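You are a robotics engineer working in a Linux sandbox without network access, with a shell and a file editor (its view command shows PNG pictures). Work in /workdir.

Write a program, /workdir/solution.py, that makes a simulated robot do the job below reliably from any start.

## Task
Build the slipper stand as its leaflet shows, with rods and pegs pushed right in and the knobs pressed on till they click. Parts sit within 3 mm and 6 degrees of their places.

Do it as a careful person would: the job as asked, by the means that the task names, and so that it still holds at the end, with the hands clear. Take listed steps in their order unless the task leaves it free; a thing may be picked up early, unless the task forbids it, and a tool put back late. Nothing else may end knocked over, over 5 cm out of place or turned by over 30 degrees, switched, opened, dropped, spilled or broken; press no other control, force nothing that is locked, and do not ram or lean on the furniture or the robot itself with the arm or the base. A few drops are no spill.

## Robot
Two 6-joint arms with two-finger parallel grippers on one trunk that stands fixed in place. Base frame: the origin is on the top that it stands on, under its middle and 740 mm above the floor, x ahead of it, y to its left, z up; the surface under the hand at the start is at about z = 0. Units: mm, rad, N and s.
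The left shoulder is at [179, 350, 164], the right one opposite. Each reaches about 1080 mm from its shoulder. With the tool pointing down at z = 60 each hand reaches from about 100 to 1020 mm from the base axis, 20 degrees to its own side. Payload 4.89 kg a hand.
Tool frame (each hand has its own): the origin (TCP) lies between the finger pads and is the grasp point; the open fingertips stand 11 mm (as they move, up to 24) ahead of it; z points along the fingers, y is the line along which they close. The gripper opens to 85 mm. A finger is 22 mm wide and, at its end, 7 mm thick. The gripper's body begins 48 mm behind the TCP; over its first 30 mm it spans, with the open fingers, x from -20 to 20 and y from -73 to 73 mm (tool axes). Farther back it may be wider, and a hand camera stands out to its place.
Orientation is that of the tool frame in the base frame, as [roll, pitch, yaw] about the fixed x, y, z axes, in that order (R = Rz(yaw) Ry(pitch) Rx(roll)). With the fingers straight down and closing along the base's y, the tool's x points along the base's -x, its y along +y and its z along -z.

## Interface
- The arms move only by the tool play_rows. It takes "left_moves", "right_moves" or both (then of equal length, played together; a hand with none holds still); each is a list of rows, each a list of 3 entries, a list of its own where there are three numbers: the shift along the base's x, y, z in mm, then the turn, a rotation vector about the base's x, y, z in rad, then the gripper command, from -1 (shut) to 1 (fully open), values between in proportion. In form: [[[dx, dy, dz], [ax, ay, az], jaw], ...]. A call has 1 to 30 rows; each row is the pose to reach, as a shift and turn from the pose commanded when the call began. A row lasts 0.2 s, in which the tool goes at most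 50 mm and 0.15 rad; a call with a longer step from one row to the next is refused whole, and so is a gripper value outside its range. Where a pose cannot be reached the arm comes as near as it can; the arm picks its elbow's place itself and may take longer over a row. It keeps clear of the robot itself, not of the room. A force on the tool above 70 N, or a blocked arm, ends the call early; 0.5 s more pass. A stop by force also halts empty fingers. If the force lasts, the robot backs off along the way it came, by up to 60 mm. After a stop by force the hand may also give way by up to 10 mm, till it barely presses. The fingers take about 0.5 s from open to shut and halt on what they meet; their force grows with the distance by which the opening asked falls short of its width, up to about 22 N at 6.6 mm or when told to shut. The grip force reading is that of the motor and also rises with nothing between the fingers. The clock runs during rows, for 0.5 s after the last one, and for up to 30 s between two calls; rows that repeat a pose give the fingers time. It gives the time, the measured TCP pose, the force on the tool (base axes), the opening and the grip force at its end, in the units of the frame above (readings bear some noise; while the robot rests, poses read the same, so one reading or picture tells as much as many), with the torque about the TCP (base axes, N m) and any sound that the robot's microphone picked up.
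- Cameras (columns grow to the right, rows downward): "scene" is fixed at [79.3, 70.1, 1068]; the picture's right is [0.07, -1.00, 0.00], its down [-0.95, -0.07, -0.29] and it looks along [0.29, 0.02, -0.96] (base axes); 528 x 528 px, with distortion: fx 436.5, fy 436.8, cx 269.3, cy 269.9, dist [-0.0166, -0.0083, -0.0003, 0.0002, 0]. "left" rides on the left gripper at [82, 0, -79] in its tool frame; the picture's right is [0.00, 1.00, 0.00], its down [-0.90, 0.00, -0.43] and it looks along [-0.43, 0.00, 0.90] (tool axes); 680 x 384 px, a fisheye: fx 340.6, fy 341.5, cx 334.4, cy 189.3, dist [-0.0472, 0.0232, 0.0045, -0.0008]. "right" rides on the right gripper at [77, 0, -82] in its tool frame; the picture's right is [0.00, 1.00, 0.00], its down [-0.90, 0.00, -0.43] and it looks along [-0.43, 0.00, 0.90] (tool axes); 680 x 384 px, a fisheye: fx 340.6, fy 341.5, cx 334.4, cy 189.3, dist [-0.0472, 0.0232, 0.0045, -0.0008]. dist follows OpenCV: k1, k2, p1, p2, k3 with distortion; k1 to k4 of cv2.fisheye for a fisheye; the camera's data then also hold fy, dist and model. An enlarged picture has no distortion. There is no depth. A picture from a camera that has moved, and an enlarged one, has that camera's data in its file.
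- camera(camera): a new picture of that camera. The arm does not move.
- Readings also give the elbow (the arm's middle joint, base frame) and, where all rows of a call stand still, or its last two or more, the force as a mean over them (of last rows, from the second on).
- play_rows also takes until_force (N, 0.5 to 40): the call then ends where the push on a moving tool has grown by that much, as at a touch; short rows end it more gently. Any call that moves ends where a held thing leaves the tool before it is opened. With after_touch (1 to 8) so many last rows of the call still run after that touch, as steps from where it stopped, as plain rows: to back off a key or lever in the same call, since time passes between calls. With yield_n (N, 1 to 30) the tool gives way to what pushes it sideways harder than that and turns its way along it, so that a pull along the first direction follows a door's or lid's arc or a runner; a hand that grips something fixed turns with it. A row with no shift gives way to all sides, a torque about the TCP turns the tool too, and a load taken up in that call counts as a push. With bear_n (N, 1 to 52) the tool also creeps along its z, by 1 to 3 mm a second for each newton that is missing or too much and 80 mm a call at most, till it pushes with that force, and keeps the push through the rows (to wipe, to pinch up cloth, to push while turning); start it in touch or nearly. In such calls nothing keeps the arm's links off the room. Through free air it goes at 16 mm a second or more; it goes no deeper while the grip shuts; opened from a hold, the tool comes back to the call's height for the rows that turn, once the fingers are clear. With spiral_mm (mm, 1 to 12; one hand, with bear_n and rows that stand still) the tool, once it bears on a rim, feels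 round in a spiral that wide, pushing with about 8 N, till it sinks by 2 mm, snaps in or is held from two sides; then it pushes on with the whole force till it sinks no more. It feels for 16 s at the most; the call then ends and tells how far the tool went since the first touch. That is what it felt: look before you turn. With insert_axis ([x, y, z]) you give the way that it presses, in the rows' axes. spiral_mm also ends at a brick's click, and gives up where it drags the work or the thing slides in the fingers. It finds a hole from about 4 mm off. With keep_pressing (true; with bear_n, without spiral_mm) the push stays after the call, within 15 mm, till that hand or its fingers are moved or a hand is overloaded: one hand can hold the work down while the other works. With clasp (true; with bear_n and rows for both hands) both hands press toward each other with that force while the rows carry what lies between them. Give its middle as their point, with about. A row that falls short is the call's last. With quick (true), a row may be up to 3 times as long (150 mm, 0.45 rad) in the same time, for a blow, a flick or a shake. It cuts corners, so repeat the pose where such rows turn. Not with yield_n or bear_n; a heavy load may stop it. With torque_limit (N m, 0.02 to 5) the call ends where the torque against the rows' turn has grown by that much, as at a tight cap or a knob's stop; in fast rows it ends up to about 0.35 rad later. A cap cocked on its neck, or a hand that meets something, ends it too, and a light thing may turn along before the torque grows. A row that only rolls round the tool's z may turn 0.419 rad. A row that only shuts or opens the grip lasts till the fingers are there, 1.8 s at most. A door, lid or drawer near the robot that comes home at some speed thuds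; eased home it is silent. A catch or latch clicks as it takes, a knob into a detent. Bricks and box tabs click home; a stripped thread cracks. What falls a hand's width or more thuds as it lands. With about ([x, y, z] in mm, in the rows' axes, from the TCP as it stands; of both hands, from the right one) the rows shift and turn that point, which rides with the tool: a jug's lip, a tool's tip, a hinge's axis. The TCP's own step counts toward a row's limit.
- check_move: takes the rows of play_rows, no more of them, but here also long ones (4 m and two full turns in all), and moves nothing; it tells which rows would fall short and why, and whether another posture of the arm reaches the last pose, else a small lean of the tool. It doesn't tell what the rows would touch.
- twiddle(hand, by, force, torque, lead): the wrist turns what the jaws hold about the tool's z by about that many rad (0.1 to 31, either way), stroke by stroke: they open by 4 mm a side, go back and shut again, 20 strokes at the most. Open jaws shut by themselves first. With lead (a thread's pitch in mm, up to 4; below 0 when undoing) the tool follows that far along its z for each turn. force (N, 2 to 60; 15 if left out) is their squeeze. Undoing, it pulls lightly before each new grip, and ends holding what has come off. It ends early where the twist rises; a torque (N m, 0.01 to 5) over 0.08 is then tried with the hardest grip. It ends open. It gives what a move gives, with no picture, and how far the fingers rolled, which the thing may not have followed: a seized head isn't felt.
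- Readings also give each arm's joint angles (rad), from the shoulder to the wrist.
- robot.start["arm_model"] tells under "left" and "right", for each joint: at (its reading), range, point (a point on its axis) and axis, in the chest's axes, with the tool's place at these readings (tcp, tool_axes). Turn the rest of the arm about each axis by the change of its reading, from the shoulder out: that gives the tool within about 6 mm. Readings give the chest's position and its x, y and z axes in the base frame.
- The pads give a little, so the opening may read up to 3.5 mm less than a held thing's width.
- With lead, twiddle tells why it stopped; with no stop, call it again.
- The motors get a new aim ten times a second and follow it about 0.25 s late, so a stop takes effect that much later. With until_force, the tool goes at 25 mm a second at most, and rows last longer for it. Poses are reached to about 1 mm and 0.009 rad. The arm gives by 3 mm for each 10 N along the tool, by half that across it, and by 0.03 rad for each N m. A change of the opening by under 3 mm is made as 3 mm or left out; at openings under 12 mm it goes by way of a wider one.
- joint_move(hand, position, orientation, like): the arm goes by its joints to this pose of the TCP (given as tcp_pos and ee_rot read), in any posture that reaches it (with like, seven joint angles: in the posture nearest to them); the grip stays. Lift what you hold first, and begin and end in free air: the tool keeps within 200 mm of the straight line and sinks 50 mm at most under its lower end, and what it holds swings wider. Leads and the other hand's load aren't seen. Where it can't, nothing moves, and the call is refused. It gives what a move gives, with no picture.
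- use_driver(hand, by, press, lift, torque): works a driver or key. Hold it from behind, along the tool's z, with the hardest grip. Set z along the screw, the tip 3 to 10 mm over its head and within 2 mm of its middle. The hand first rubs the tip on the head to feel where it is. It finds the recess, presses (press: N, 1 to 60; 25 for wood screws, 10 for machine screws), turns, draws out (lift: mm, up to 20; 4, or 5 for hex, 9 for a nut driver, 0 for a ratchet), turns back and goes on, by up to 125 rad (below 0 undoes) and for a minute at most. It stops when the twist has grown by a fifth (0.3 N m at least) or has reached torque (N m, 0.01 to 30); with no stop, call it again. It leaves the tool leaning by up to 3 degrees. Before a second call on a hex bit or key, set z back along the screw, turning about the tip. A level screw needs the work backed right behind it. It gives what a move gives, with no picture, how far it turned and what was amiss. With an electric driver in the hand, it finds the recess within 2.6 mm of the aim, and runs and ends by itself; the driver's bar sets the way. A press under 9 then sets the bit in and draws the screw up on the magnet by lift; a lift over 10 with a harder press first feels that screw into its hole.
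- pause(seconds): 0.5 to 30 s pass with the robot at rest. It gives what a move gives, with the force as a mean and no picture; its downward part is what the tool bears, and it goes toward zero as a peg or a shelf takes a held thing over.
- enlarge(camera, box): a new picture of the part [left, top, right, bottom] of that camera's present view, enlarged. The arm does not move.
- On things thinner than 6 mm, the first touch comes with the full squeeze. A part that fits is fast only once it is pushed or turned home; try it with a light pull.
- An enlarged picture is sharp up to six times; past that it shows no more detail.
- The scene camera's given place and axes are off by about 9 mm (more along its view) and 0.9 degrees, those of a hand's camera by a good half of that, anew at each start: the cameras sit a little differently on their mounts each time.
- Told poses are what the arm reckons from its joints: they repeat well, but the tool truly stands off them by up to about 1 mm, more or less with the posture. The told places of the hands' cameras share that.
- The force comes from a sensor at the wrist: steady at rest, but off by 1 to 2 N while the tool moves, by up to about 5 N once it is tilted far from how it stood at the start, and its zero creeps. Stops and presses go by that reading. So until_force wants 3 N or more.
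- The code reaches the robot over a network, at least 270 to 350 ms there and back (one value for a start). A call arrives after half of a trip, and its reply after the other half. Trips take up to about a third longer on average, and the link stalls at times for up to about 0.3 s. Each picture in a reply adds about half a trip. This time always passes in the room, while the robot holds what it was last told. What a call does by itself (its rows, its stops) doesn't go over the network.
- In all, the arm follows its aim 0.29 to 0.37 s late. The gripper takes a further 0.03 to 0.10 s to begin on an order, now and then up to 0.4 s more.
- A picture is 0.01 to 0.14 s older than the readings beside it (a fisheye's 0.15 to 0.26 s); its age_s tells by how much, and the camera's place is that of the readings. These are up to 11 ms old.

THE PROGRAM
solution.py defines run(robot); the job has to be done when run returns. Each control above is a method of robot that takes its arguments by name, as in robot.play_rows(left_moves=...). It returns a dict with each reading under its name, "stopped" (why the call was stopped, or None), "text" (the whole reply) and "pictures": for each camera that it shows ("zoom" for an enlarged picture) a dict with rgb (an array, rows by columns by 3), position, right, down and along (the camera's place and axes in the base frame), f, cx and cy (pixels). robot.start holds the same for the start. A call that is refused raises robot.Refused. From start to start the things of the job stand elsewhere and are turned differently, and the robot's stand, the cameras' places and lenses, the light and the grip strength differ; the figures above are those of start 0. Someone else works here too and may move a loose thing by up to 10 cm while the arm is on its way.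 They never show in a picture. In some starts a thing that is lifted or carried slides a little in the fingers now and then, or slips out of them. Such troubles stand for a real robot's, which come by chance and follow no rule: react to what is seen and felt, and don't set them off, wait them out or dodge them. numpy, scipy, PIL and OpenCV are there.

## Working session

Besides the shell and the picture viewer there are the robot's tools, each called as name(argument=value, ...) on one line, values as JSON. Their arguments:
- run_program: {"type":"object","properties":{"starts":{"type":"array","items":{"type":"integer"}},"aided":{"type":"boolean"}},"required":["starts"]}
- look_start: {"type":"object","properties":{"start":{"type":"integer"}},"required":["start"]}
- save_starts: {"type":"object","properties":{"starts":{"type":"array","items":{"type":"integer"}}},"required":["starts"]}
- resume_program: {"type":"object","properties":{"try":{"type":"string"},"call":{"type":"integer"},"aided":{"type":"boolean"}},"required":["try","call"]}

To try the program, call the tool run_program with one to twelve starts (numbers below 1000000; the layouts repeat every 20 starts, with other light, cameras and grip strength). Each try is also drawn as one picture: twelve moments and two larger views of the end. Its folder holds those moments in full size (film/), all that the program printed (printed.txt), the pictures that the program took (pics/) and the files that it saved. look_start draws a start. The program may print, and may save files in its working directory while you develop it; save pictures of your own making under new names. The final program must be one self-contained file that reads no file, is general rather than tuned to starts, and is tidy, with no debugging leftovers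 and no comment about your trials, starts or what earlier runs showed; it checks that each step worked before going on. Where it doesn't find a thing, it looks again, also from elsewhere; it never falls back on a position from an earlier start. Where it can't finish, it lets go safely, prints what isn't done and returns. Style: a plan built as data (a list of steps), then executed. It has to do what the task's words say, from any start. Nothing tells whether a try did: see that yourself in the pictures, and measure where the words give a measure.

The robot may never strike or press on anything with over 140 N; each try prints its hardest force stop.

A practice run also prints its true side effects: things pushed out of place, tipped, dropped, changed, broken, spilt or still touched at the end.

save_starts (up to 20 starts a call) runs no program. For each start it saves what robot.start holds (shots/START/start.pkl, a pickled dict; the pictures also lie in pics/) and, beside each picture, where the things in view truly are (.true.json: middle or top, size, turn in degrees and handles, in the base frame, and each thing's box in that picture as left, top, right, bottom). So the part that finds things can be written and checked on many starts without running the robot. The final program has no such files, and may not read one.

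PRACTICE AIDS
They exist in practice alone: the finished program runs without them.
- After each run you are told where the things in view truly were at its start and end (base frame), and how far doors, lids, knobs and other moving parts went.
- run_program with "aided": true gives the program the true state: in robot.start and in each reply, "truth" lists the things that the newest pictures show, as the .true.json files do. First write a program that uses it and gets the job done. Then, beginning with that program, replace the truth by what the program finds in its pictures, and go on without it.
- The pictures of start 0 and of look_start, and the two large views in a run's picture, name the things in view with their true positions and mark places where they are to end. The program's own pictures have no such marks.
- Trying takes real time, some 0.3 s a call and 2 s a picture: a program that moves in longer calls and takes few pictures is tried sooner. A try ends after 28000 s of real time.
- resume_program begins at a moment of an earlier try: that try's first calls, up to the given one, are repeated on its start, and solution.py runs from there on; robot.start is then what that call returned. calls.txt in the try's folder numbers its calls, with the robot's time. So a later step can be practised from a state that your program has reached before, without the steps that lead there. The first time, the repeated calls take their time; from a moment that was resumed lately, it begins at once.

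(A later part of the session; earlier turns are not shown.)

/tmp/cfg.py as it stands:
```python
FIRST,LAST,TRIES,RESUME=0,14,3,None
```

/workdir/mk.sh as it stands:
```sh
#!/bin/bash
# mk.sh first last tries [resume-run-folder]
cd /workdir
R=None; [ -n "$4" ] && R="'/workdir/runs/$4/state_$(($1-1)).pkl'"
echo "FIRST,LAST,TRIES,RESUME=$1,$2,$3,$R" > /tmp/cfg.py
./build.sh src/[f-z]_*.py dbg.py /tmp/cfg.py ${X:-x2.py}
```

View /tmp/m.png

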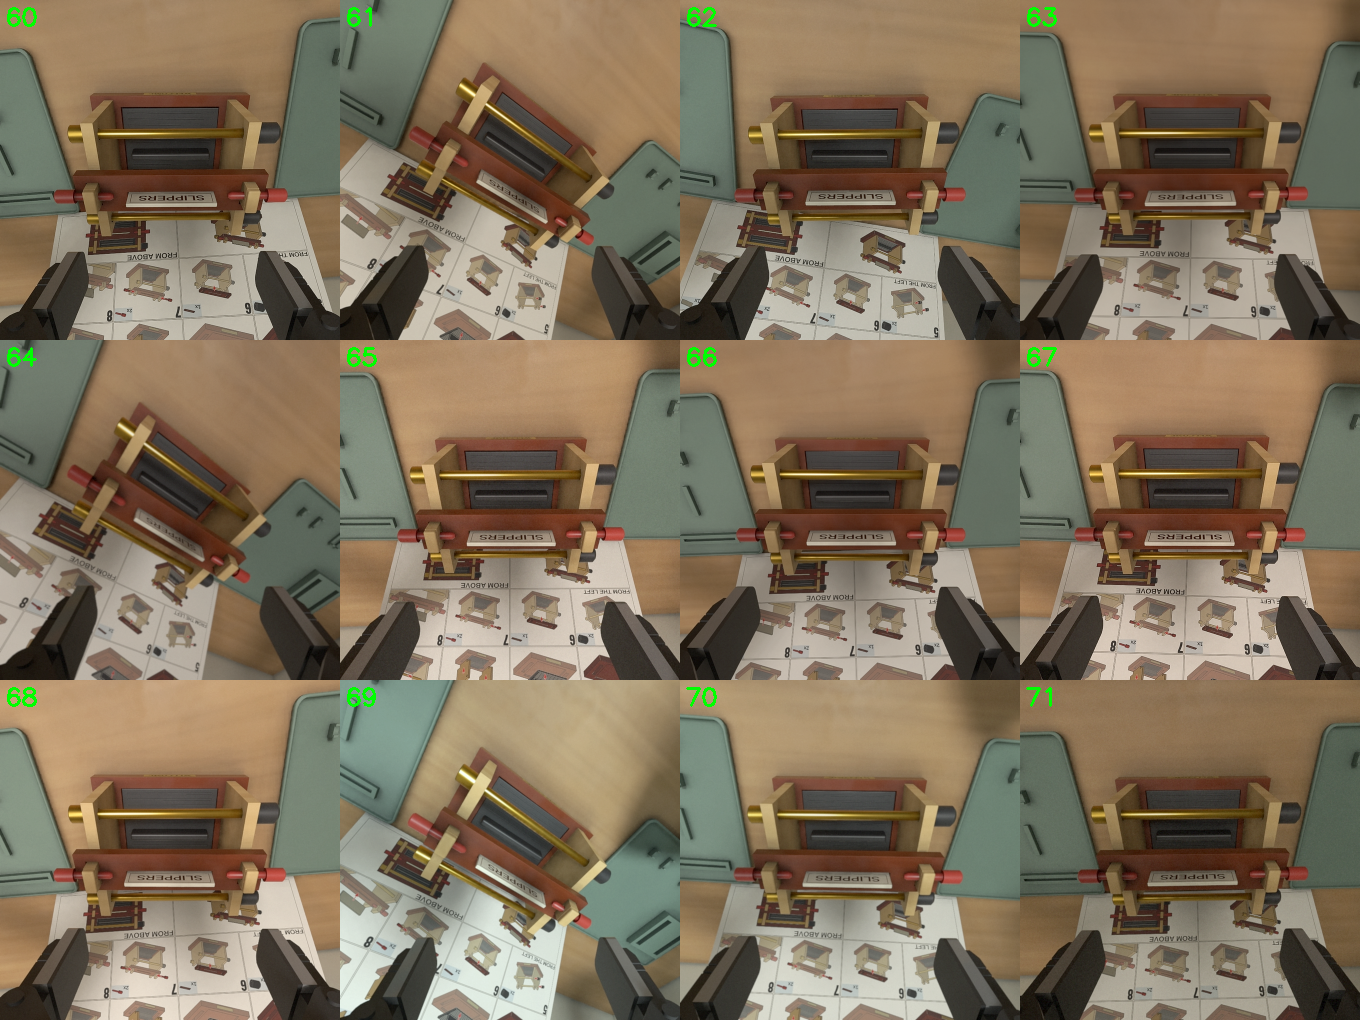

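run_program(starts=[72,73,74,75,76,77,78,79,94,98,81,85])

```text
start 72: the program ran to its end; ended at 1019 s after 584 calls; force stops 0; side effects: none; picture: runs/042_start72/film.png
truly, at the start (base frame, mm): slipper stand base middle [242.0, -7.0, 12.0], turned -43.0 degrees; heel plate middle [409.0, 259.0, 20.0], turned -86.0 degrees; cross rail middle [427.0, -311.0, 20.0], turned -86.0 degrees; slipper sign middle [493.0, -246.0, 22.0], turned -86.0 degrees; side board middle [392.0, 431.0, 86.0], turned -86.0 degrees; brass rod middle [317.0, -321.0, 22.0], turned 4.0 degrees; locking peg middle [286.0, 231.0, 22.0], turned -175.0 degrees; side board middle [397.0, 371.0, 86.0], turned -86.0 degrees; brass rod middle [362.0, -318.0, 22.0], turned 4.0 degrees; locking peg middle [503.0, -386.0, 22.0], turned -168.0 degrees; rod knob middle [276.0, 393.0, 22.0], turned 4.0 degrees; rod knob middle [281.0, 323.0, 22.0], turned 4.0 degrees; slipper stand leaflet middle [609.0, 18.0, 133.0], turned -86.0 degrees; rod tray middle [409.0, -312.0, 10.0], turned -86.0 degrees; board tray middle [365.0, 317.0, 11.0], turned -86.0 degrees; blue plug middle [571.0, -698.0, 8.0], turned -90.0 degrees
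truly, at the end (base frame, mm): slipper stand base middle [395.0, -1.0, 12.0], turned -87.0 degrees; heel plate middle [395.0, -1.0, 33.0], turned -86.0 degrees; cross rail middle [396.0, -1.0, 141.0], turned -87.0 degrees; slipper sign middle [396.0, -1.0, 155.0], turned -87.0 degrees; side board middle [390.0, 80.0, 88.0], turned -87.0 degrees; brass rod middle [342.0, -6.0, 115.0], turned 4.0 degrees; locking peg middle [391.0, 89.0, 152.0], turned -177.0 degrees; side board middle [400.0, -81.0, 88.0], turned -87.0 degrees; brass rod middle [449.0, 0.0, 115.0], turned 3.0 degrees; locking peg middle [401.0, -91.0, 152.0], turned -177.0 degrees; rod knob middle [335.0, 97.0, 115.0], turned -177.0 degrees; rod knob middle [443.0, 102.0, 115.0], turned -177.0 degrees; board tray middle [365.0, 317.0, 11.0], turned -86.0 degrees; rod tray middle [409.0, -312.0, 10.0], turned -86.0 degrees
base, label to the front: the base is not where it was
The slipper stand is built.

start 73: the program ran to its end; ended at 1046 s after 579 calls; force stops 0; side effects: none; picture: runs/042_start73/film.png
truly, at the start (base frame, mm): slipper stand base middle [296.0, 48.0, 12.0], turned -94.0 degrees; heel plate middle [365.0, 274.0, 20.0], turned -90.0 degrees; cross rail middle [344.0, -296.0, 20.0], turned -90.0 degrees; slipper sign middle [414.0, -236.0, 22.0], turned -90.0 degrees; side board middle [360.0, 446.0, 86.0], turned -90.0 degrees; brass rod middle [234.0, -299.0, 22.0], turned 0.0 degrees; locking peg middle [240.0, 254.0, 22.0], turned -179.0 degrees; side board middle [360.0, 386.0, 86.0], turned -90.0 degrees; brass rod middle [279.0, -299.0, 22.0], turned 0.0 degrees; locking peg middle [415.0, -376.0, 22.0], turned -172.0 degrees;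 rod knob middle [241.0, 416.0, 22.0], turned 0.0 degrees; rod knob middle [241.0, 346.0, 22.0], turned 1.0 degrees; slipper stand leaflet middle [548.0, 19.0, 133.0], turned -90.0 degrees; rod tray middle [326.0, -296.0, 10.0], turned -90.0 degrees
truly, at the end (base frame, mm): slipper stand base middle [331.0, 16.0, 12.0], turned -90.0 degrees; heel plate middle [331.0, 17.0, 33.0], turned -90.0 degrees; cross rail middle [331.0, 15.0, 141.0], turned -90.0 degrees; slipper sign middle [331.0, 14.0, 155.0], turned -90.0 degrees; side board middle [331.0, 97.0, 88.0], turned -90.0 degrees; brass rod middle [386.0, 13.0, 115.0], turned 0.0 degrees; locking peg middle [331.0, 105.0, 152.0], turned 0.0 degrees; side board middle [331.0, -65.0, 88.0], turned -90.0 degrees; brass rod middle [277.0, 12.0, 115.0], turned 0.0 degrees; locking peg middle [331.0, -75.0, 152.0], turned 0.0 degrees; rod knob middle [277.0, 115.0, 115.0], turned -180.0 degrees; rod knob middle [386.0, 116.0, 115.0], turned 0.0 degrees; board tray middle [325.0, 334.0, 11.0], turned -90.0 degrees; rod tray middle [326.0, -296.0, 10.0], turned -90.0 degrees; slipper stand leaflet middle [548.0, 19.0, 133.0], turned -90.0 degrees
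The slipper stand is built.

start 74: the program ran to its end; ended at 657 s after 396 calls; force stops 0; side effects: none; picture: runs/042_start74/film.png
truly, at the start (base frame, mm): slipper stand base middle [186.0, -14.0, 12.0], turned -102.0 degrees; heel plate middle [313.0, 254.0, 20.0], turned -90.0 degrees; cross rail middle [319.0, -295.0, 19.0], turned 90.0 degrees; slipper sign middle [361.0, -256.0, 22.0], turned -90.0 degrees; side board middle [307.0, 427.0, 86.0], turned -90.0 degrees; brass rod middle [180.0, -318.0, 22.0], turned 0.0 degrees; locking peg middle [188.0, 234.0, 22.0], turned -179.0 degrees; side board middle [307.0, 366.0, 86.0], turned -90.0 degrees; brass rod middle [225.0, -318.0, 22.0], turned 0.0 degrees; locking peg middle [361.0, -396.0, 22.0], turned -172.0 degrees; rod knob middle [188.0, 397.0, 22.0], turned 0.0 degrees; rod knob middle [188.0, 327.0, 22.0], turned 0.0 degrees; slipper stand leaflet middle [495.0, 0.0, 133.0], turned -90.0 degrees; rod tray middle [273.0, -316.0, 10.0], turned -90.0 degrees; blue plug middle [471.0, -697.0, 8.0], turned -90.0 degrees
truly, at the end (base frame, mm): slipper stand base middle [281.0, 1.0, 12.0], turned -92.0 degrees; heel plate middle [280.0, 0.0, 33.0], turned -92.0 degrees; cross rail middle [319.0, -294.0, 19.0], turned 90.0 degrees; slipper sign middle [361.0, -256.0, 22.0], turned -90.0 degrees; side board middle [283.0, 81.0, 88.0], turned -92.0 degrees; brass rod middle [333.0, -4.0, 116.0], turned -2.0 degrees; locking peg middle [188.0, 234.0, 22.0], turned -180.0 degrees; side board middle [277.0, -76.0, 88.0], turned -92.0 degrees; brass rod middle [224.0, -319.0, 22.0], turned 0.0 degrees; locking peg middle [360.0, -396.0, 22.0], turned 180.0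 degrees; rod knob middle [188.0, 397.0, 22.0], turned 0.0 degrees; rod knob middle [188.0, 327.0, 22.0], turned 0.0 degrees; board tray middle [272.0, 315.0, 11.0], turned -90.0 degrees; rod tray middle [272.0, -316.0, 10.0], turned -90.0 degrees; slipper stand leaflet middle [495.0, 0.0, 133.0], turned -90.0 degrees
front rod: the right hand was stopped: out of reach
front rod: the right hand was stopped: out of reach
front rod: the right hand was stopped: out of reach
front rod: the right hand was stopped: out of reach
front rod: the right hand was stopped: out of reach
front rod: the right hand was stopped: out of reach
Not done: front rod; back knob; front knob; side boards upright; cross rail; right peg; left peg; pegs right in; sign; last check

start 75: the program ran to its end; ended at 970 s after 558 calls; force stops 0; side effects: none; picture: runs/042_start75/film.png
truly, at the start (base frame, mm): slipper stand base middle [257.0, 113.0, 12.0], turned -99.0 degrees; heel plate middle [392.0, 375.0, 20.0], turned -92.0 degrees; cross rail middle [353.0, -195.0, 20.0], turned -92.0 degrees; slipper sign middle [425.0, -137.0, 22.0], turned -92.0 degrees; side board middle [392.0, 547.0, 86.0], turned -92.0 degrees; brass rod middle [243.0, -194.0, 22.0], turned -2.0 degrees; locking peg middle [266.0, 358.0, 22.0], turned 179.0 degrees; side board middle [390.0, 487.0, 86.0], turned -92.0 degrees; brass rod middle [288.0, -195.0, 22.0], turned -2.0 degrees; locking peg middle [421.0, -277.0, 22.0], turned -173.0 degrees; rod knob middle [272.0, 521.0, 22.0], turned -1.0 degrees; rod knob middle [270.0, 451.0, 22.0], turned -1.0 degrees; slipper stand leaflet middle [566.0, 114.0, 133.0], turned -92.0 degrees; rod tray middle [335.0, -194.0, 10.0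], turned -92.0 degrees; board tray middle [353.0, 436.0, 11.0], turned -92.0 degrees
truly, at the end (base frame, mm): slipper stand base middle [354.0, 114.0, 12.0], turned -91.0 degrees; heel plate middle [355.0, 115.0, 33.0], turned -91.0 degrees; cross rail middle [354.0, 113.0, 141.0], turned -91.0 degrees; slipper sign middle [353.0, 113.0, 155.0], turned -91.0 degrees; side board middle [355.0, 194.0, 88.0], turned -91.0 degrees; brass rod middle [408.0, 110.0, 115.0], turned -1.0 degrees; locking peg middle [355.0, 203.0, 152.0], turned 179.0 degrees; side board middle [353.0, 33.0, 88.0], turned -91.0 degrees; brass rod middle [300.0, 112.0, 115.0], turned -1.0 degrees; locking peg middle [352.0, 23.0, 152.0], turned 179.0 degrees; rod knob middle [302.0, 214.0, 115.0], turned 179.0 degrees; rod knob middle [409.0, 212.0, 115.0], turned 179.0 degrees; board tray middle [353.0, 436.0, 11.0], turned -92.0 degrees; rod tray middle [335.0, -194.0, 10.0], turned -92.0 degrees; slipper stand leaflet middle [566.0, 114.0, 133.0], turned -92.0 degrees
The slipper stand is built.

start 76: the program ran to its end; ended at 1011 s after 588 calls; force stops 0; side effects: none; picture: runs/042_start76/film.png
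truly, at the start (base frame, mm): slipper stand base middle [221.0, 122.0, 12.0], turned 84.0 degrees; heel plate middle [361.0, 371.0, 20.0], turned -88.0 degrees; cross rail middle [363.0, -199.0, 20.0], turned -88.0 degrees; slipper sign middle [431.0, -136.0, 22.0], turned -88.0 degrees; side board middle [349.0, 543.0, 86.0], turned -88.0 degrees; brass rod middle [253.0, -206.0, 22.0], turned 2.0 degrees; side board middle [352.0, 483.0, 86.0], turned -88.0 degrees; brass rod middle [298.0, -204.0, 22.0], turned 2.0 degrees; locking peg middle [436.0, -276.0, 22.0], turned -169.0 degrees; rod knob middle [231.0, 509.0, 22.0], turned 3.0 degrees; rod knob middle [234.0, 439.0, 22.0], turned 3.0 degrees; slipper stand leaflet middle [554.0, 124.0, 133.0], turned -88.0 degrees; rod tray middle [345.0, -200.0, 10.0], turned -88.0 degrees; board tray middle [319.0, 430.0, 11.0], turned -88.0 degrees
truly, at the end (base frame, mm): slipper stand base middle [338.0, 111.0, 12.0], turned -90.0 degrees; heel plate middle [337.0, 110.0, 33.0], turned -90.0 degrees; cross rail middle [338.0, 111.0, 141.0], turned -90.0 degrees; slipper sign middle [338.0, 110.0, 155.0], turned -90.0 degrees; side board middle [337.0, 192.0, 88.0], turned -90.0 degrees; brass rod middle [392.0, 108.0, 115.0], turned 0.0 degrees; locking peg middle [337.0, 201.0, 152.0], turned 0.0 degrees; side board middle [337.0, 30.0, 88.0], turned -90.0 degrees; brass rod middle [283.0, 109.0, 115.0], turned 0.0 degrees; locking peg middle [338.0, 21.0, 152.0], turned -180.0 degrees; rod knob middle [283.0, 212.0, 115.0], turned 180.0 degrees; rod knob middle [392.0, 211.0, 115.0], turned 180.0 degrees; board tray middle [319.0, 430.0, 11.0], turned -88.0 degrees; rod tray middle [345.0, -200.0, 10.0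], turned -88.0 degrees; slipper stand leaflet middle [554.0, 124.0, 133.0], turned -88.0 degrees
The slipper stand is built.

start 77: the program ran to its end; ended at 933 s after 565 calls; force stops 0; side effects: none; picture: runs/042_start77/film.png
truly, at the start (base frame, mm): slipper stand base middle [272.0, -2.0, 12.0], turned 12.0 degrees; heel plate middle [409.0, 257.0, 20.0], turned -86.0 degrees; cross rail middle [427.0, -313.0, 20.0], turned -86.0 degrees; slipper sign middle [493.0, -248.0, 22.0], turned -86.0 degrees; side board middle [391.0, 428.0, 86.0], turned -86.0 degrees; brass rod middle [317.0, -323.0, 22.0], turned 4.0 degrees; locking peg middle [285.0, 228.0, 22.0], turned -175.0 degrees; side board middle [396.0, 369.0, 86.0], turned -86.0 degrees; brass rod middle [362.0, -320.0, 22.0], turned 4.0 degrees; locking peg middle [503.0, -388.0, 22.0], turned -168.0 degrees; rod knob middle [275.0, 391.0, 22.0], turned 4.0 degrees; rod knob middle [280.0, 321.0, 22.0], turned 4.0 degrees; slipper stand leaflet middle [608.0, 16.0, 133.0], turned -86.0 degrees; rod tray middle [409.0, -314.0, 10.0], turned -86.0 degrees; board tray middle [364.0, 314.0, 11.0], turned -86.0 degrees
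truly, at the end (base frame, mm): slipper stand base middle [399.0, 0.0, 12.0], turned -88.0 degrees; heel plate middle [399.0, 0.0, 33.0], turned -88.0 degrees; cross rail middle [398.0, 0.0, 141.0], turned -88.0 degrees; slipper sign middle [399.0, 0.0, 155.0], turned -88.0 degrees; side board middle [395.0, 81.0, 88.0], turned -88.0 degrees; brass rod middle [344.0, -5.0, 115.0], turned 3.0 degrees; locking peg middle [395.0, 90.0, 152.0], turned -178.0 degrees; side board middle [401.0, -81.0, 88.0], turned -88.0 degrees; brass rod middle [452.0, 0.0, 115.0], turned 2.0 degrees; locking peg middle [402.0, -90.0, 152.0], turned 2.0 degrees; rod knob middle [340.0, 97.0, 115.0], turned -177.0 degrees; rod knob middle [448.0, 102.0, 115.0], turned -178.0 degrees; board tray middle [364.0, 315.0, 11.0], turned -86.0 degrees; rod tray middle [409.0, -314.0, 10.0], turned -86.0 degrees
The slipper stand is built.

start 78: the program ran to its end; ended at 967 s after 552 calls; force stops 0; side effects: none; picture: runs/042_start78/film.png
truly, at the start (base frame, mm): slipper stand base middle [305.0, 118.0, 12.0], turned -118.0 degrees; heel plate middle [438.0, 373.0, 20.0], turned -89.0 degrees; cross rail middle [432.0, -155.0, 20.0], turned -85.0 degrees; slipper sign middle [496.0, -136.0, 22.0], turned -89.0 degrees; side board middle [429.0, 545.0, 86.0], turned -89.0 degrees; brass rod middle [317.0, -202.0, 22.0], turned 1.0 degrees; locking peg middle [313.0, 351.0, 22.0], turned -178.0 degrees; side board middle [430.0, 485.0, 86.0], turned -89.0 degrees; brass rod middle [362.0, -201.0, 22.0], turned 1.0 degrees; locking peg middle [499.0, -276.0, 22.0], turned -171.0 degrees; rod knob middle [311.0, 513.0, 22.0], turned 1.0 degrees; rod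 knob middle [312.0, 443.0, 22.0], turned 2.0 degrees; rod tray middle [409.0, -198.0, 10.0], turned -89.0 degrees; board tray middle [396.0, 432.0, 11.0], turned -89.0 degrees; slipper stand leaflet middle [625.0, 122.0, 133.0], turned -89.0 degrees
truly, at the end (base frame, mm): slipper stand base middle [411.0, 119.0, 12.0], turned -87.0 degrees; heel plate middle [411.0, 119.0, 33.0], turned -87.0 degrees; cross rail middle [411.0, 118.0, 141.0], turned -88.0 degrees; slipper sign middle [411.0, 117.0, 155.0], turned -88.0 degrees; side board middle [408.0, 200.0, 88.0], turned -87.0 degrees; brass rod middle [357.0, 114.0, 115.0], turned 2.0 degrees; locking peg middle [408.0, 208.0, 152.0], turned -177.0 degrees; side board middle [414.0, 38.0, 88.0], turned -87.0 degrees; brass rod middle [465.0, 119.0, 115.0], turned 2.0 degrees; locking peg middle [414.0, 28.0, 152.0], turned 2.0 degrees; rod knob middle [353.0, 217.0, 115.0], turned 2.0 degrees; rod knob middle [462.0, 221.0, 115.0], turned 2.0 degrees; board tray middle [397.0, 432.0, 11.0], turned -89.0 degrees; rod tray middle [409.0, -198.0, 10.0], turned -89.0 degrees
The slipper stand is built.

start 79: the program ran to its end; ended at 966 s after 594 calls; force stops 0; side effects: none; picture: runs/042_start79/film.png
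truly, at the start (base frame, mm): slipper stand base middle [278.0, 151.0, 12.0], turned 149.0 degrees; heel plate middle [370.0, 377.0, 20.0], turned -91.0 degrees; cross rail middle [334.0, -192.0, 20.0], turned -91.0 degrees; slipper sign middle [405.0, -134.0, 22.0], turned -91.0 degrees; side board middle [369.0, 549.0, 86.0], turned -91.0 degrees; brass rod middle [223.0, -192.0, 22.0], turned -1.0 degrees; side board middle [367.0, 489.0, 86.0], turned -91.0 degrees; brass rod middle [268.0, -193.0, 22.0], turned -1.0 degrees; locking peg middle [402.0, -274.0, 22.0], turned -173.0 degrees; rod knob middle [249.0, 523.0, 22.0], turned -1.0 degrees; rod knob middle [247.0, 453.0, 22.0], turned -1.0 degrees; slipper stand leaflet middle [545.0, 118.0, 133.0], turned -91.0 degrees; rod tray middle [316.0, -192.0, 10.0], turned -91.0 degrees; board tray middle [331.0, 438.0, 11.0], turned -91.0 degrees
truly, at the end (base frame, mm): slipper stand base middle [334.0, 122.0, 12.0], turned -91.0 degrees; heel plate middle [335.0, 121.0, 33.0], turned -91.0 degrees; cross rail middle [334.0, 121.0, 141.0], turned -91.0 degrees; slipper sign middle [334.0, 121.0, 155.0], turned -91.0 degrees; side board middle [335.0, 202.0, 88.0], turned -91.0 degrees; brass rod middle [388.0, 118.0, 115.0], turned 0.0 degrees; locking peg middle [334.0, 211.0, 152.0], turned 0.0 degrees; side board middle [333.0, 40.0, 88.0], turned -91.0 degrees; brass rod middle [280.0, 119.0, 115.0], turned -1.0 degrees; locking peg middle [333.0, 31.0, 152.0], turned 180.0 degrees; rod knob middle [281.0, 222.0, 115.0], turned 180.0 degrees; rod knob middle [388.0, 220.0, 115.0], turned 180.0 degrees; board tray middle [331.0, 439.0, 11.0], turned -92.0 degrees; rod tray middle [316.0, -192.0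, 10.0], turned -91.0 degrees; slipper stand leaflet middle [545.0, 118.0, 133.0], turned -91.0 degrees
heel plate: the heel plate is not where it was
The slipper stand is built.

start 94: the program ran to its end; ended at 618 s after 390 calls; force stops 0; side effects: none; picture: runs/042_start94/film.png
truly, at the start (base frame, mm): slipper stand base middle [186.0, -14.0, 12.0], turned -102.0 degrees; heel plate middle [313.0, 254.0, 20.0], turned -90.0 degrees; cross rail middle [319.0, -295.0, 19.0], turned 90.0 degrees; slipper sign middle [361.0, -256.0, 22.0], turned -90.0 degrees; side board middle [307.0, 427.0, 86.0], turned -90.0 degrees; brass rod middle [180.0, -318.0, 22.0], turned 0.0 degrees; locking peg middle [188.0, 234.0, 22.0], turned -179.0 degrees; side board middle [307.0, 366.0, 86.0], turned -90.0 degrees; brass rod middle [225.0, -318.0, 22.0], turned 0.0 degrees; locking peg middle [361.0, -396.0, 22.0], turned -172.0 degrees; rod knob middle [188.0, 397.0, 22.0], turned 0.0 degrees; rod knob middle [188.0, 327.0, 22.0], turned 0.0 degrees; slipper stand leaflet middle [495.0, 0.0, 133.0], turned -90.0 degrees; rod tray middle [273.0, -316.0, 10.0], turned -90.0 degrees; blue plug middle [471.0, -697.0, 8.0], turned -90.0 degrees
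truly, at the end (base frame, mm): slipper stand base middle [276.0, 0.0, 12.0], turned -92.0 degrees; heel plate middle [277.0, 0.0, 33.0], turned -92.0 degrees; cross rail middle [320.0, -294.0, 19.0], turned 90.0 degrees; slipper sign middle [361.0, -255.0, 22.0], turned -90.0 degrees; side board middle [278.0, 81.0, 88.0], turned -92.0 degrees; brass rod middle [330.0, -8.0, 115.0], turned -2.0 degrees; locking peg middle [188.0, 234.0, 22.0], turned -180.0 degrees; side board middle [274.0, -81.0, 88.0], turned -92.0 degrees; brass rod middle [225.0, -319.0, 22.0], turned 0.0 degrees; locking peg middle [360.0, -395.0, 22.0], turned -180.0 degrees; rod knob middle [188.0, 397.0, 22.0], turned 0.0 degrees; rod knob middle [188.0, 327.0, 22.0], turned 0.0 degrees; board tray middle [272.0, 315.0, 11.0], turned -90.0 degrees; rod tray middle [273.0, -316.0, 10.0], turned -90.0 degrees; slipper stand leaflet middle [495.0, 0.0, 133.0], turned -90.0 degrees
front rod: the right hand was stopped: out of reach
front rod: the right hand was stopped: out of reach
front rod: the right hand was stopped: out of reach
front rod: the right hand was stopped: out of reach
front rod: the right hand was stopped: out of reach
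front rod: the right hand was stopped: out of reach
Not done: front rod; back knob; front knob; side boards upright; cross rail; right peg; left peg; pegs right in; sign; last check

start 98: the program ran to its end; ended at 906 s after 544 calls; force stops 0; side effects: none; picture: runs/042_start98/film.png
truly, at the start (base frame, mm): slipper stand base middle [305.0, 118.0, 12.0], turned -118.0 degrees; heel plate middle [438.0, 373.0, 20.0], turned -89.0 degrees; cross rail middle [432.0, -155.0, 20.0], turned -85.0 degrees; slipper sign middle [496.0, -136.0, 22.0], turned -89.0 degrees; side board middle [429.0, 545.0, 86.0], turned -89.0 degrees; brass rod middle [317.0, -202.0, 22.0], turned 1.0 degrees; locking peg middle [313.0, 351.0, 22.0], turned -178.0 degrees; side board middle [430.0, 485.0, 86.0], turned -89.0 degrees; brass rod middle [362.0, -201.0, 22.0], turned 1.0 degrees; locking peg middle [499.0, -276.0, 22.0], turned -171.0 degrees; rod knob middle [311.0, 513.0, 22.0], turned 1.0 degrees; rod knob middle [312.0, 443.0, 22.0], turned 2.0 degrees; board tray middle [396.0, 432.0, 11.0], turned -89.0 degrees; rod tray middle [409.0, -198.0, 10.0], turned -89.0 degrees; slipper stand leaflet middle [625.0, 122.0, 133.0], turned -89.0 degrees
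truly, at the end (base frame, mm): slipper stand base middle [410.0, 114.0, 12.0], turned -87.0 degrees; heel plate middle [410.0, 114.0, 33.0], turned -87.0 degrees; cross rail middle [410.0, 114.0, 141.0], turned -87.0 degrees; slipper sign middle [410.0, 115.0, 155.0], turned -87.0 degrees; side board middle [406.0, 195.0, 88.0], turned -87.0 degrees; brass rod middle [357.0, 109.0, 115.0], turned 2.0 degrees; locking peg middle [407.0, 204.0, 152.0], turned -177.0 degrees; side board middle [413.0, 33.0, 88.0], turned -87.0 degrees; brass rod middle [464.0, 114.0, 115.0], turned 2.0 degrees; locking peg middle [414.0, 24.0, 152.0], turned -177.0 degrees; rod knob middle [352.0, 212.0, 115.0], turned 3.0 degrees; rod knob middle [460.0, 217.0, 115.0], turned 2.0 degrees; board tray middle [397.0, 432.0, 11.0], turned -89.0 degrees; rod tray middle [409.0, -198.0, 10.0], turned -89.0 degrees
The slipper stand is built.

start 81: the program ran to its end; ended at 947 s after 570 calls; force stops 0; side effects: none; picture: runs/042_start81/film.png
truly, at the start (base frame, mm): slipper stand base middle [236.0, 58.0, 12.0], turned -25.0 degrees; heel plate middle [409.0, 282.0, 20.0], turned -87.0 degrees; cross rail middle [425.0, -204.0, 19.0], turned -72.0 degrees; slipper sign middle [487.0, -224.0, 22.0], turned -87.0 degrees; side board middle [393.0, 454.0, 86.0], turned -87.0 degrees; brass rod middle [310.0, -297.0, 22.0], turned 3.0 degrees; locking peg middle [285.0, 255.0, 22.0], turned -176.0 degrees; side board middle [397.0, 394.0, 86.0], turned -87.0 degrees; brass rod middle [355.0, -294.0, 22.0], turned 3.0 degrees; locking peg middle [495.0, -364.0, 22.0], turned -169.0 degrees; rod knob middle [276.0, 417.0, 22.0], turned 4.0 degrees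; rod knob middle [280.0, 348.0, 22.0], turned 4.0 degrees; slipper stand leaflet middle [605.0, 39.0, 133.0], turned -87.0 degrees; board tray middle [365.0, 340.0, 11.0], turned -87.0 degrees; rod tray middle [402.0, -289.0, 10.0], turned -87.0 degrees
truly, at the end (base frame, mm): slipper stand base middle [400.0, 29.0, 12.0], turned -89.0 degrees; heel plate middle [400.0, 29.0, 33.0], turned -89.0 degrees; cross rail middle [400.0, 28.0, 141.0], turned -89.0 degrees; slipper sign middle [400.0, 27.0, 155.0], turned -89.0 degrees; side board middle [399.0, 109.0, 88.0], turned -89.0 degrees; brass rod middle [346.0, 25.0, 115.0], turned 1.0 degrees; locking peg middle [399.0, 118.0, 152.0], turned -179.0 degrees; side board middle [402.0, -52.0, 88.0], turned -89.0 degrees; brass rod middle [454.0, 27.0, 115.0], turned 1.0 degrees; locking peg middle [402.0, -62.0, 152.0], turned -178.0 degrees; rod knob middle [345.0, 127.0, 115.0], turned 1.0 degrees; rod knob middle [452.0, 130.0, 115.0], turned 1.0 degrees; board tray middle [365.0, 340.0, 11.0], turned -87.0 degrees; rod tray middle [402.0, -289.0, 10.0], turned -87.0 degrees; slipper stand leaflet middle [605.0, 39.0, 133.0], turned -87.0 degrees
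The slipper stand is built.

start 85: the program ran to its end; ended at 994 s after 576 calls; force stops 0; side effects: none; picture: runs/042_start85/film.png
truly, at the start (base frame, mm): slipper stand base middle [220.0, 78.0, 12.0], turned -74.0 degrees; heel plate middle [381.0, 323.0, 20.0], turned -93.0 degrees; cross rail middle [341.0, -333.0, 19.0], turned -92.0 degrees; slipper sign middle [398.0, -189.0, 22.0], turned -93.0 degrees; side board middle [387.0, 495.0, 86.0], turned -93.0 degrees; brass rod middle [214.0, -241.0, 22.0], turned -3.0 degrees; locking peg middle [255.0, 310.0, 22.0], turned 177.0 degrees; side board middle [383.0, 435.0, 86.0], turned -93.0 degrees; brass rod middle [259.0, -243.0, 22.0], turned -3.0 degrees; locking peg middle [390.0, -329.0, 22.0], turned -175.0 degrees; rod knob middle [266.0, 473.0, 22.0], turned -3.0 degrees; rod knob middle [262.0, 403.0, 22.0], turned -3.0 degrees; slipper stand leaflet middle [547.0, 57.0, 133.0], turned -93.0 degrees; rod tray middle [307.0, -244.0, 10.0], turned -93.0 degrees; board tray middle [345.0, 385.0, 11.0], turned -94.0 degrees
truly, at the end (base frame, mm): slipper stand base middle [338.0, 63.0, 12.0], turned -95.0 degrees; heel plate middle [339.0, 63.0, 33.0], turned -95.0 degrees; cross rail middle [338.0, 63.0, 141.0], turned -94.0 degrees; slipper sign middle [338.0, 62.0, 155.0], turned -94.0 degrees; side board middle [345.0, 144.0, 88.0], turned -95.0 degrees; brass rod middle [392.0, 57.0, 115.0], turned 176.0 degrees; locking peg middle [346.0, 152.0, 152.0], turned 176.0 degrees; side board middle [332.0, -18.0, 88.0], turned -94.0 degrees; brass rod middle [284.0, 65.0, 115.0], turned 176.0 degrees; locking peg middle [332.0, -27.0, 152.0], turned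 176.0 degrees; rod knob middle [292.0, 167.0, 115.0], turned 176.0 degrees; rod knob middle [399.0, 159.0, 115.0], turned 176.0 degrees; board tray middle [345.0, 385.0, 11.0], turned -94.0 degrees; rod tray middle [307.0, -244.0, 10.0], turned -93.0 degrees; slipper stand leaflet middle [547.0, 57.0, 133.0], turned -93.0 degrees
The slipper stand is built.
```

```bash
cd /workdir; tail -75 runs/042_start94/calls.txt | awk '{printf "%s:%s ", $1,$4}'; echo; ls -d runs/*start{14,34,54}; ls runs/042_start94/pics | tail -20 | tr '\n' ' '; diff src_v4/f_job.py src/f_job.py | grep -n -A12 -B3 "nearer"
```

```text
316:play_rows 317:play_rows 318:enlarge 319:play_rows 320:play_rows 321:pause 322:play_rows 323:play_rows 324:pause 325:pause 326:play_rows 327:play_rows 328:joint_move 329:play_rows 330:pause 331:pause 332:play_rows 333:play_rows 334:joint_move 335:play_rows 336:play_rows 337:play_rows 338:play_rows 339:joint_move 340:play_rows 341:play_rows 342:enlarge 343:play_rows 344:enlarge 345:play_rows 346:play_rows 347:enlarge 348:play_rows 349:enlarge 350:play_rows 351:enlarge 352:check_move 353:check_move 354:check_move 355:check_move 356:check_move 357:check_move 358:check_move 359:play_rows 360:enlarge 361:play_rows 362:play_rows 363:enlarge 364:play_rows 365:play_rows 366:pause 367:play_rows 368:play_rows 369:pause 370:pause 371:play_rows 372:play_rows 373:joint_move 374:play_rows 375:pause 376:pause 377:play_rows 378:play_rows 379:joint_move 380:play_rows 381:play_rows 382:play_rows 383:play_rows 384:joint_move 385:play_rows 386:play_rows 387:enlarge 388:play_rows 389:enlarge 390:play_rows 
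runs/006_start14
runs/007_start14
runs/023_start14
runs/025_start14
runs/026_start14
runs/028_start14
runs/029_start14
runs/030_start14
runs/031_start14
runs/032_start14
runs/034_start14
runs/035_start14
runs/036_start34
runs/037_start54
runs/038_start14
361_zoom.json 361_zoom.png 387_zoom.json 387_zoom.png 389_zoom.json 389_zoom.png 392_zoom.json 392_zoom.png 394_zoom.json 394_zoom.png 396_zoom.json 396_zoom.png 405_zoom.json 405_zoom.png 409_zoom.json 409_zoom.png 434_zoom.json 434_zoom.png 436_zoom.json 436_zoom.png 
```

View /workdir/runs/042_start94/film.png

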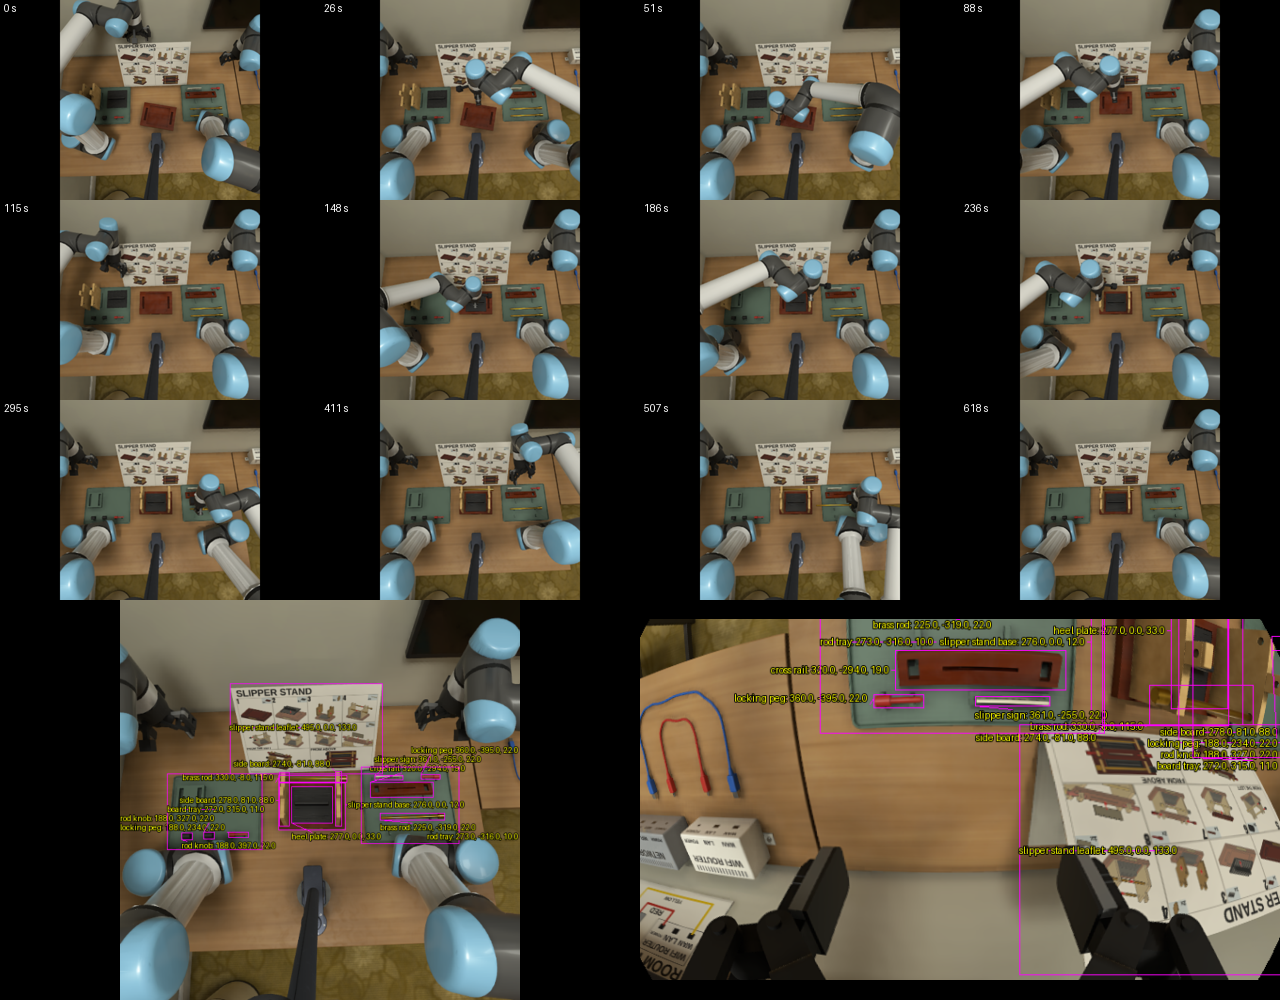

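```bash
cd /workdir; for r in 037_start54 038_start14; do echo == $r; grep -n "=== step 5" -A45 runs/$r/printed.txt | grep -v fit | cut -c1-190 | head -24; done; tail -1 runs/038_start14/printed.txt
```

```text
== 037_start54
346:=== step 5 front rod
347-   #260 r n9  [346.0, -314.1, 422.5] F [0.8, 1.0, -0.8] M [-0.14, 0.15, 0.02] w 85.1 
348-found rod [(0.76, '(227.0 -318.5 22.3|y-90.0 p0.0 r0.0)'), (0.32, '(141.5 -452.0 22.3|y25.5 p0.0 r0.0)'), (0.31, '(266.0 -329.0 22.3|y-115.5 p0.0 r0.0)'), (0.31, '(134.0 -401.0 22.3|y-7.
349-   #262 r n5  [288.7, -318.4, 245.3] F [1.1, 0.9, 0.0] M [-0.1, 0.15, 0.01] w 85.1 
350-   #264 r n6  [339.6, -266.1, 217.8] F [-0.1, 1.8, 0.0] M [-0.22, -0.02, 0.08] w 85.1 
354-grip (96.0 4.5 12.4|y-0.0 p0.0 r160.0) 170
355-   #273 r n16  [244.8, -413.9, 77.4] F [1.2, 1.7, 0.2] M [-0.23, 0.16, 0.07] w 31.7 
357-   #275 r n1  [240.6, -413.6, 63.1] F [1.2, 1.1, 0.5] M [-0.14, 0.13, 0.04] w 31.7 
358-   #276 r n6 {'until_force': 5} [229.7, -413.6, 34.8] F [0.8, 0.7, 0.6] M [-0.11, 0.05, 0.02] w 31.7 
360-   #278 r n3  [229.8, -413.6, 35.0] F [0.7, 0.5, 1.0] M [-0.1, 0.08, 0.03] w 18.4 
361-width 18.4 force [0.7 0.5 1. ]
362-   #279 r n4  [229.3, -413.3, 75.4] F [1.2, 1.5, -1.0] M [-0.26, 0.17, 0.05] w 18.4 
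363-width 18.4 force [ 1.4  1.6 -1.1] [-0.29  0.2   0.06] load (-95.6 0.0 13.1|y0.0 p0.0 r-160.0)
364-   #281 r n2  [257.7, -414.2, 150.0] F [0.7, 1.9, -1.3] M [-0.32, 0.12, 0.05] w 18.4 
365-   #282 r n8  [232.4, -316.6, 129.3] F [0.9, 0.3, 0.0] M [-0.11, 0.13, 0.0] w 18.4 
367-load (-95.4 0.1 13.0|y0.2 p0.4 r-160.0) 0.88
368-   #285 l n17  [193.4, -78.2, 210.4] F [-0.3, 0.3, 1.2] M [-0.01, -0.01, 0.0] w 85.1 
371-board off [-0.73  0.66  0.15] 0.66
372-   #287 l n9  [285.9, -78.0, 202.0] F [-0.5, -0.7, -0.2] M [0.08, -0.11, 0.02] w 85.1 
375-board off [-1.17  0.85 -0.28] 0.77
377-witness [117.82 -53.94 115.21] own [117.69 -53.13 115.68] 0.87
378-   #289 r n2  [233.2, -296.3, 129.7] F [0.4, -0.1, -0.7] M [-0.04, 0.06, -0.01] w 18.4 
380-load (-95.4 0.1 14.1|y0.2 p1.1 r-160.0) 0.88
381-   #291 l n9  [193.4, -78.2, 210.7] F [-0.3, 0.7, 0.3] M [-0.09, -0.06, -0.02] w 85.1 
== 038_start14grep: runs/038_start14/printed.txt: No such file or directory
tail: cannot open 'runs/038_start14/printed.txt' for reading: No such file or directory
```

```bash
cd /workdir; cp solution.py final_042.py; ./mk.sh 0 5 3; cat build.sh; cat s.sh
```

```text
#!/bin/bash
# usage: build.sh extra.py...  -> solution.py = src/[a-e]* + extras
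cd /workdir; cat src/[a-e]_*.py "$@" > solution.py
#!/bin/bash
# s.sh run step [from] [count] : compact log of a step
awk "/=== step $2 /{f=1} /STATE $2 /{f=0} f" /workdir/runs/$1/printed.txt | sed -E 's/M \[[^]]*\]//; s/\{.until_force.: ([0-9]+)\}/uf\1/; s/stopped in row ([0-9]+) \([a-z]+ hand\)/row\1/; s/  +/ /g' | grep -vE "${X:-^$}" | cut -c1-${W:-150} | tail -n +${3:-1} | head -${4:-40}
```

run_program(starts=[74])

```text
start 74: the program ran to its end; ended at 524 s after 322 calls; force stops 0; side effects: none; picture: runs/043_start74/film.png
truly, at the start (base frame, mm): slipper stand base middle [186.0, -14.0, 12.0], turned -102.0 degrees; heel plate middle [313.0, 254.0, 20.0], turned -90.0 degrees; cross rail middle [319.0, -295.0, 19.0], turned 90.0 degrees; slipper sign middle [361.0, -256.0, 22.0], turned -90.0 degrees; side board middle [307.0, 427.0, 86.0], turned -90.0 degrees; brass rod middle [180.0, -318.0, 22.0], turned 0.0 degrees; locking peg middle [188.0, 234.0, 22.0], turned -179.0 degrees; side board middle [307.0, 366.0, 86.0], turned -90.0 degrees; brass rod middle [225.0, -318.0, 22.0], turned 0.0 degrees; locking peg middle [361.0, -396.0, 22.0], turned -172.0 degrees; rod knob middle [188.0, 397.0, 22.0], turned 0.0 degrees; rod knob middle [188.0, 327.0, 22.0], turned 0.0 degrees; slipper stand leaflet middle [495.0, 0.0, 133.0], turned -90.0 degrees; rod tray middle [273.0, -316.0, 10.0], turned -90.0 degrees; blue plug middle [471.0, -697.0, 8.0], turned -90.0 degrees
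truly, at the end (base frame, mm): slipper stand base middle [287.0, 2.0, 12.0], turned -89.0 degrees; heel plate middle [286.0, 2.0, 33.0], turned -89.0 degrees; cross rail middle [319.0, -294.0, 19.0], turned 90.0 degrees; slipper sign middle [361.0, -256.0, 22.0], turned -90.0 degrees; side board middle [285.0, 82.0, 88.0], turned -89.0 degrees; brass rod middle [340.0, -5.0, 115.0], turned 1.0 degrees; locking peg middle [188.0, 234.0, 22.0], turned -180.0 degrees; side board middle [287.0, -79.0, 88.0], turned -89.0 degrees; brass rod middle [233.0, -2.0, 115.0], turned -179.0 degrees; locking peg middle [361.0, -396.0, 22.0], turned 0.0 degrees; rod knob middle [189.0, 397.0, 22.0], turned 0.0 degrees; rod knob middle [188.0, 327.0, 22.0], turned 0.0 degrees; slipper stand leaflet middle [495.0, 0.0, 133.0], turned -90.0 degrees; board tray middle [272.0, 315.0, 11.0], turned -90.0 degrees; rod tray middle [273.0, -316.0, 10.0], turned -90.0 degrees
                                                                                                                                                                                                                                                                                                                                                                                                                                                                                                                                                                                                                                                                                                                                                                                                                                                                                                                                                                                                                                                                                                                                                                                                                                                                                                                                                                                                                                                                                     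                                                                                                                                                                                                                                                                                                                                                                                                                                                                                                                                                                                                                                                                                                                                                                                                                                                                                                                                                                                                                                                                                                           
[]
```

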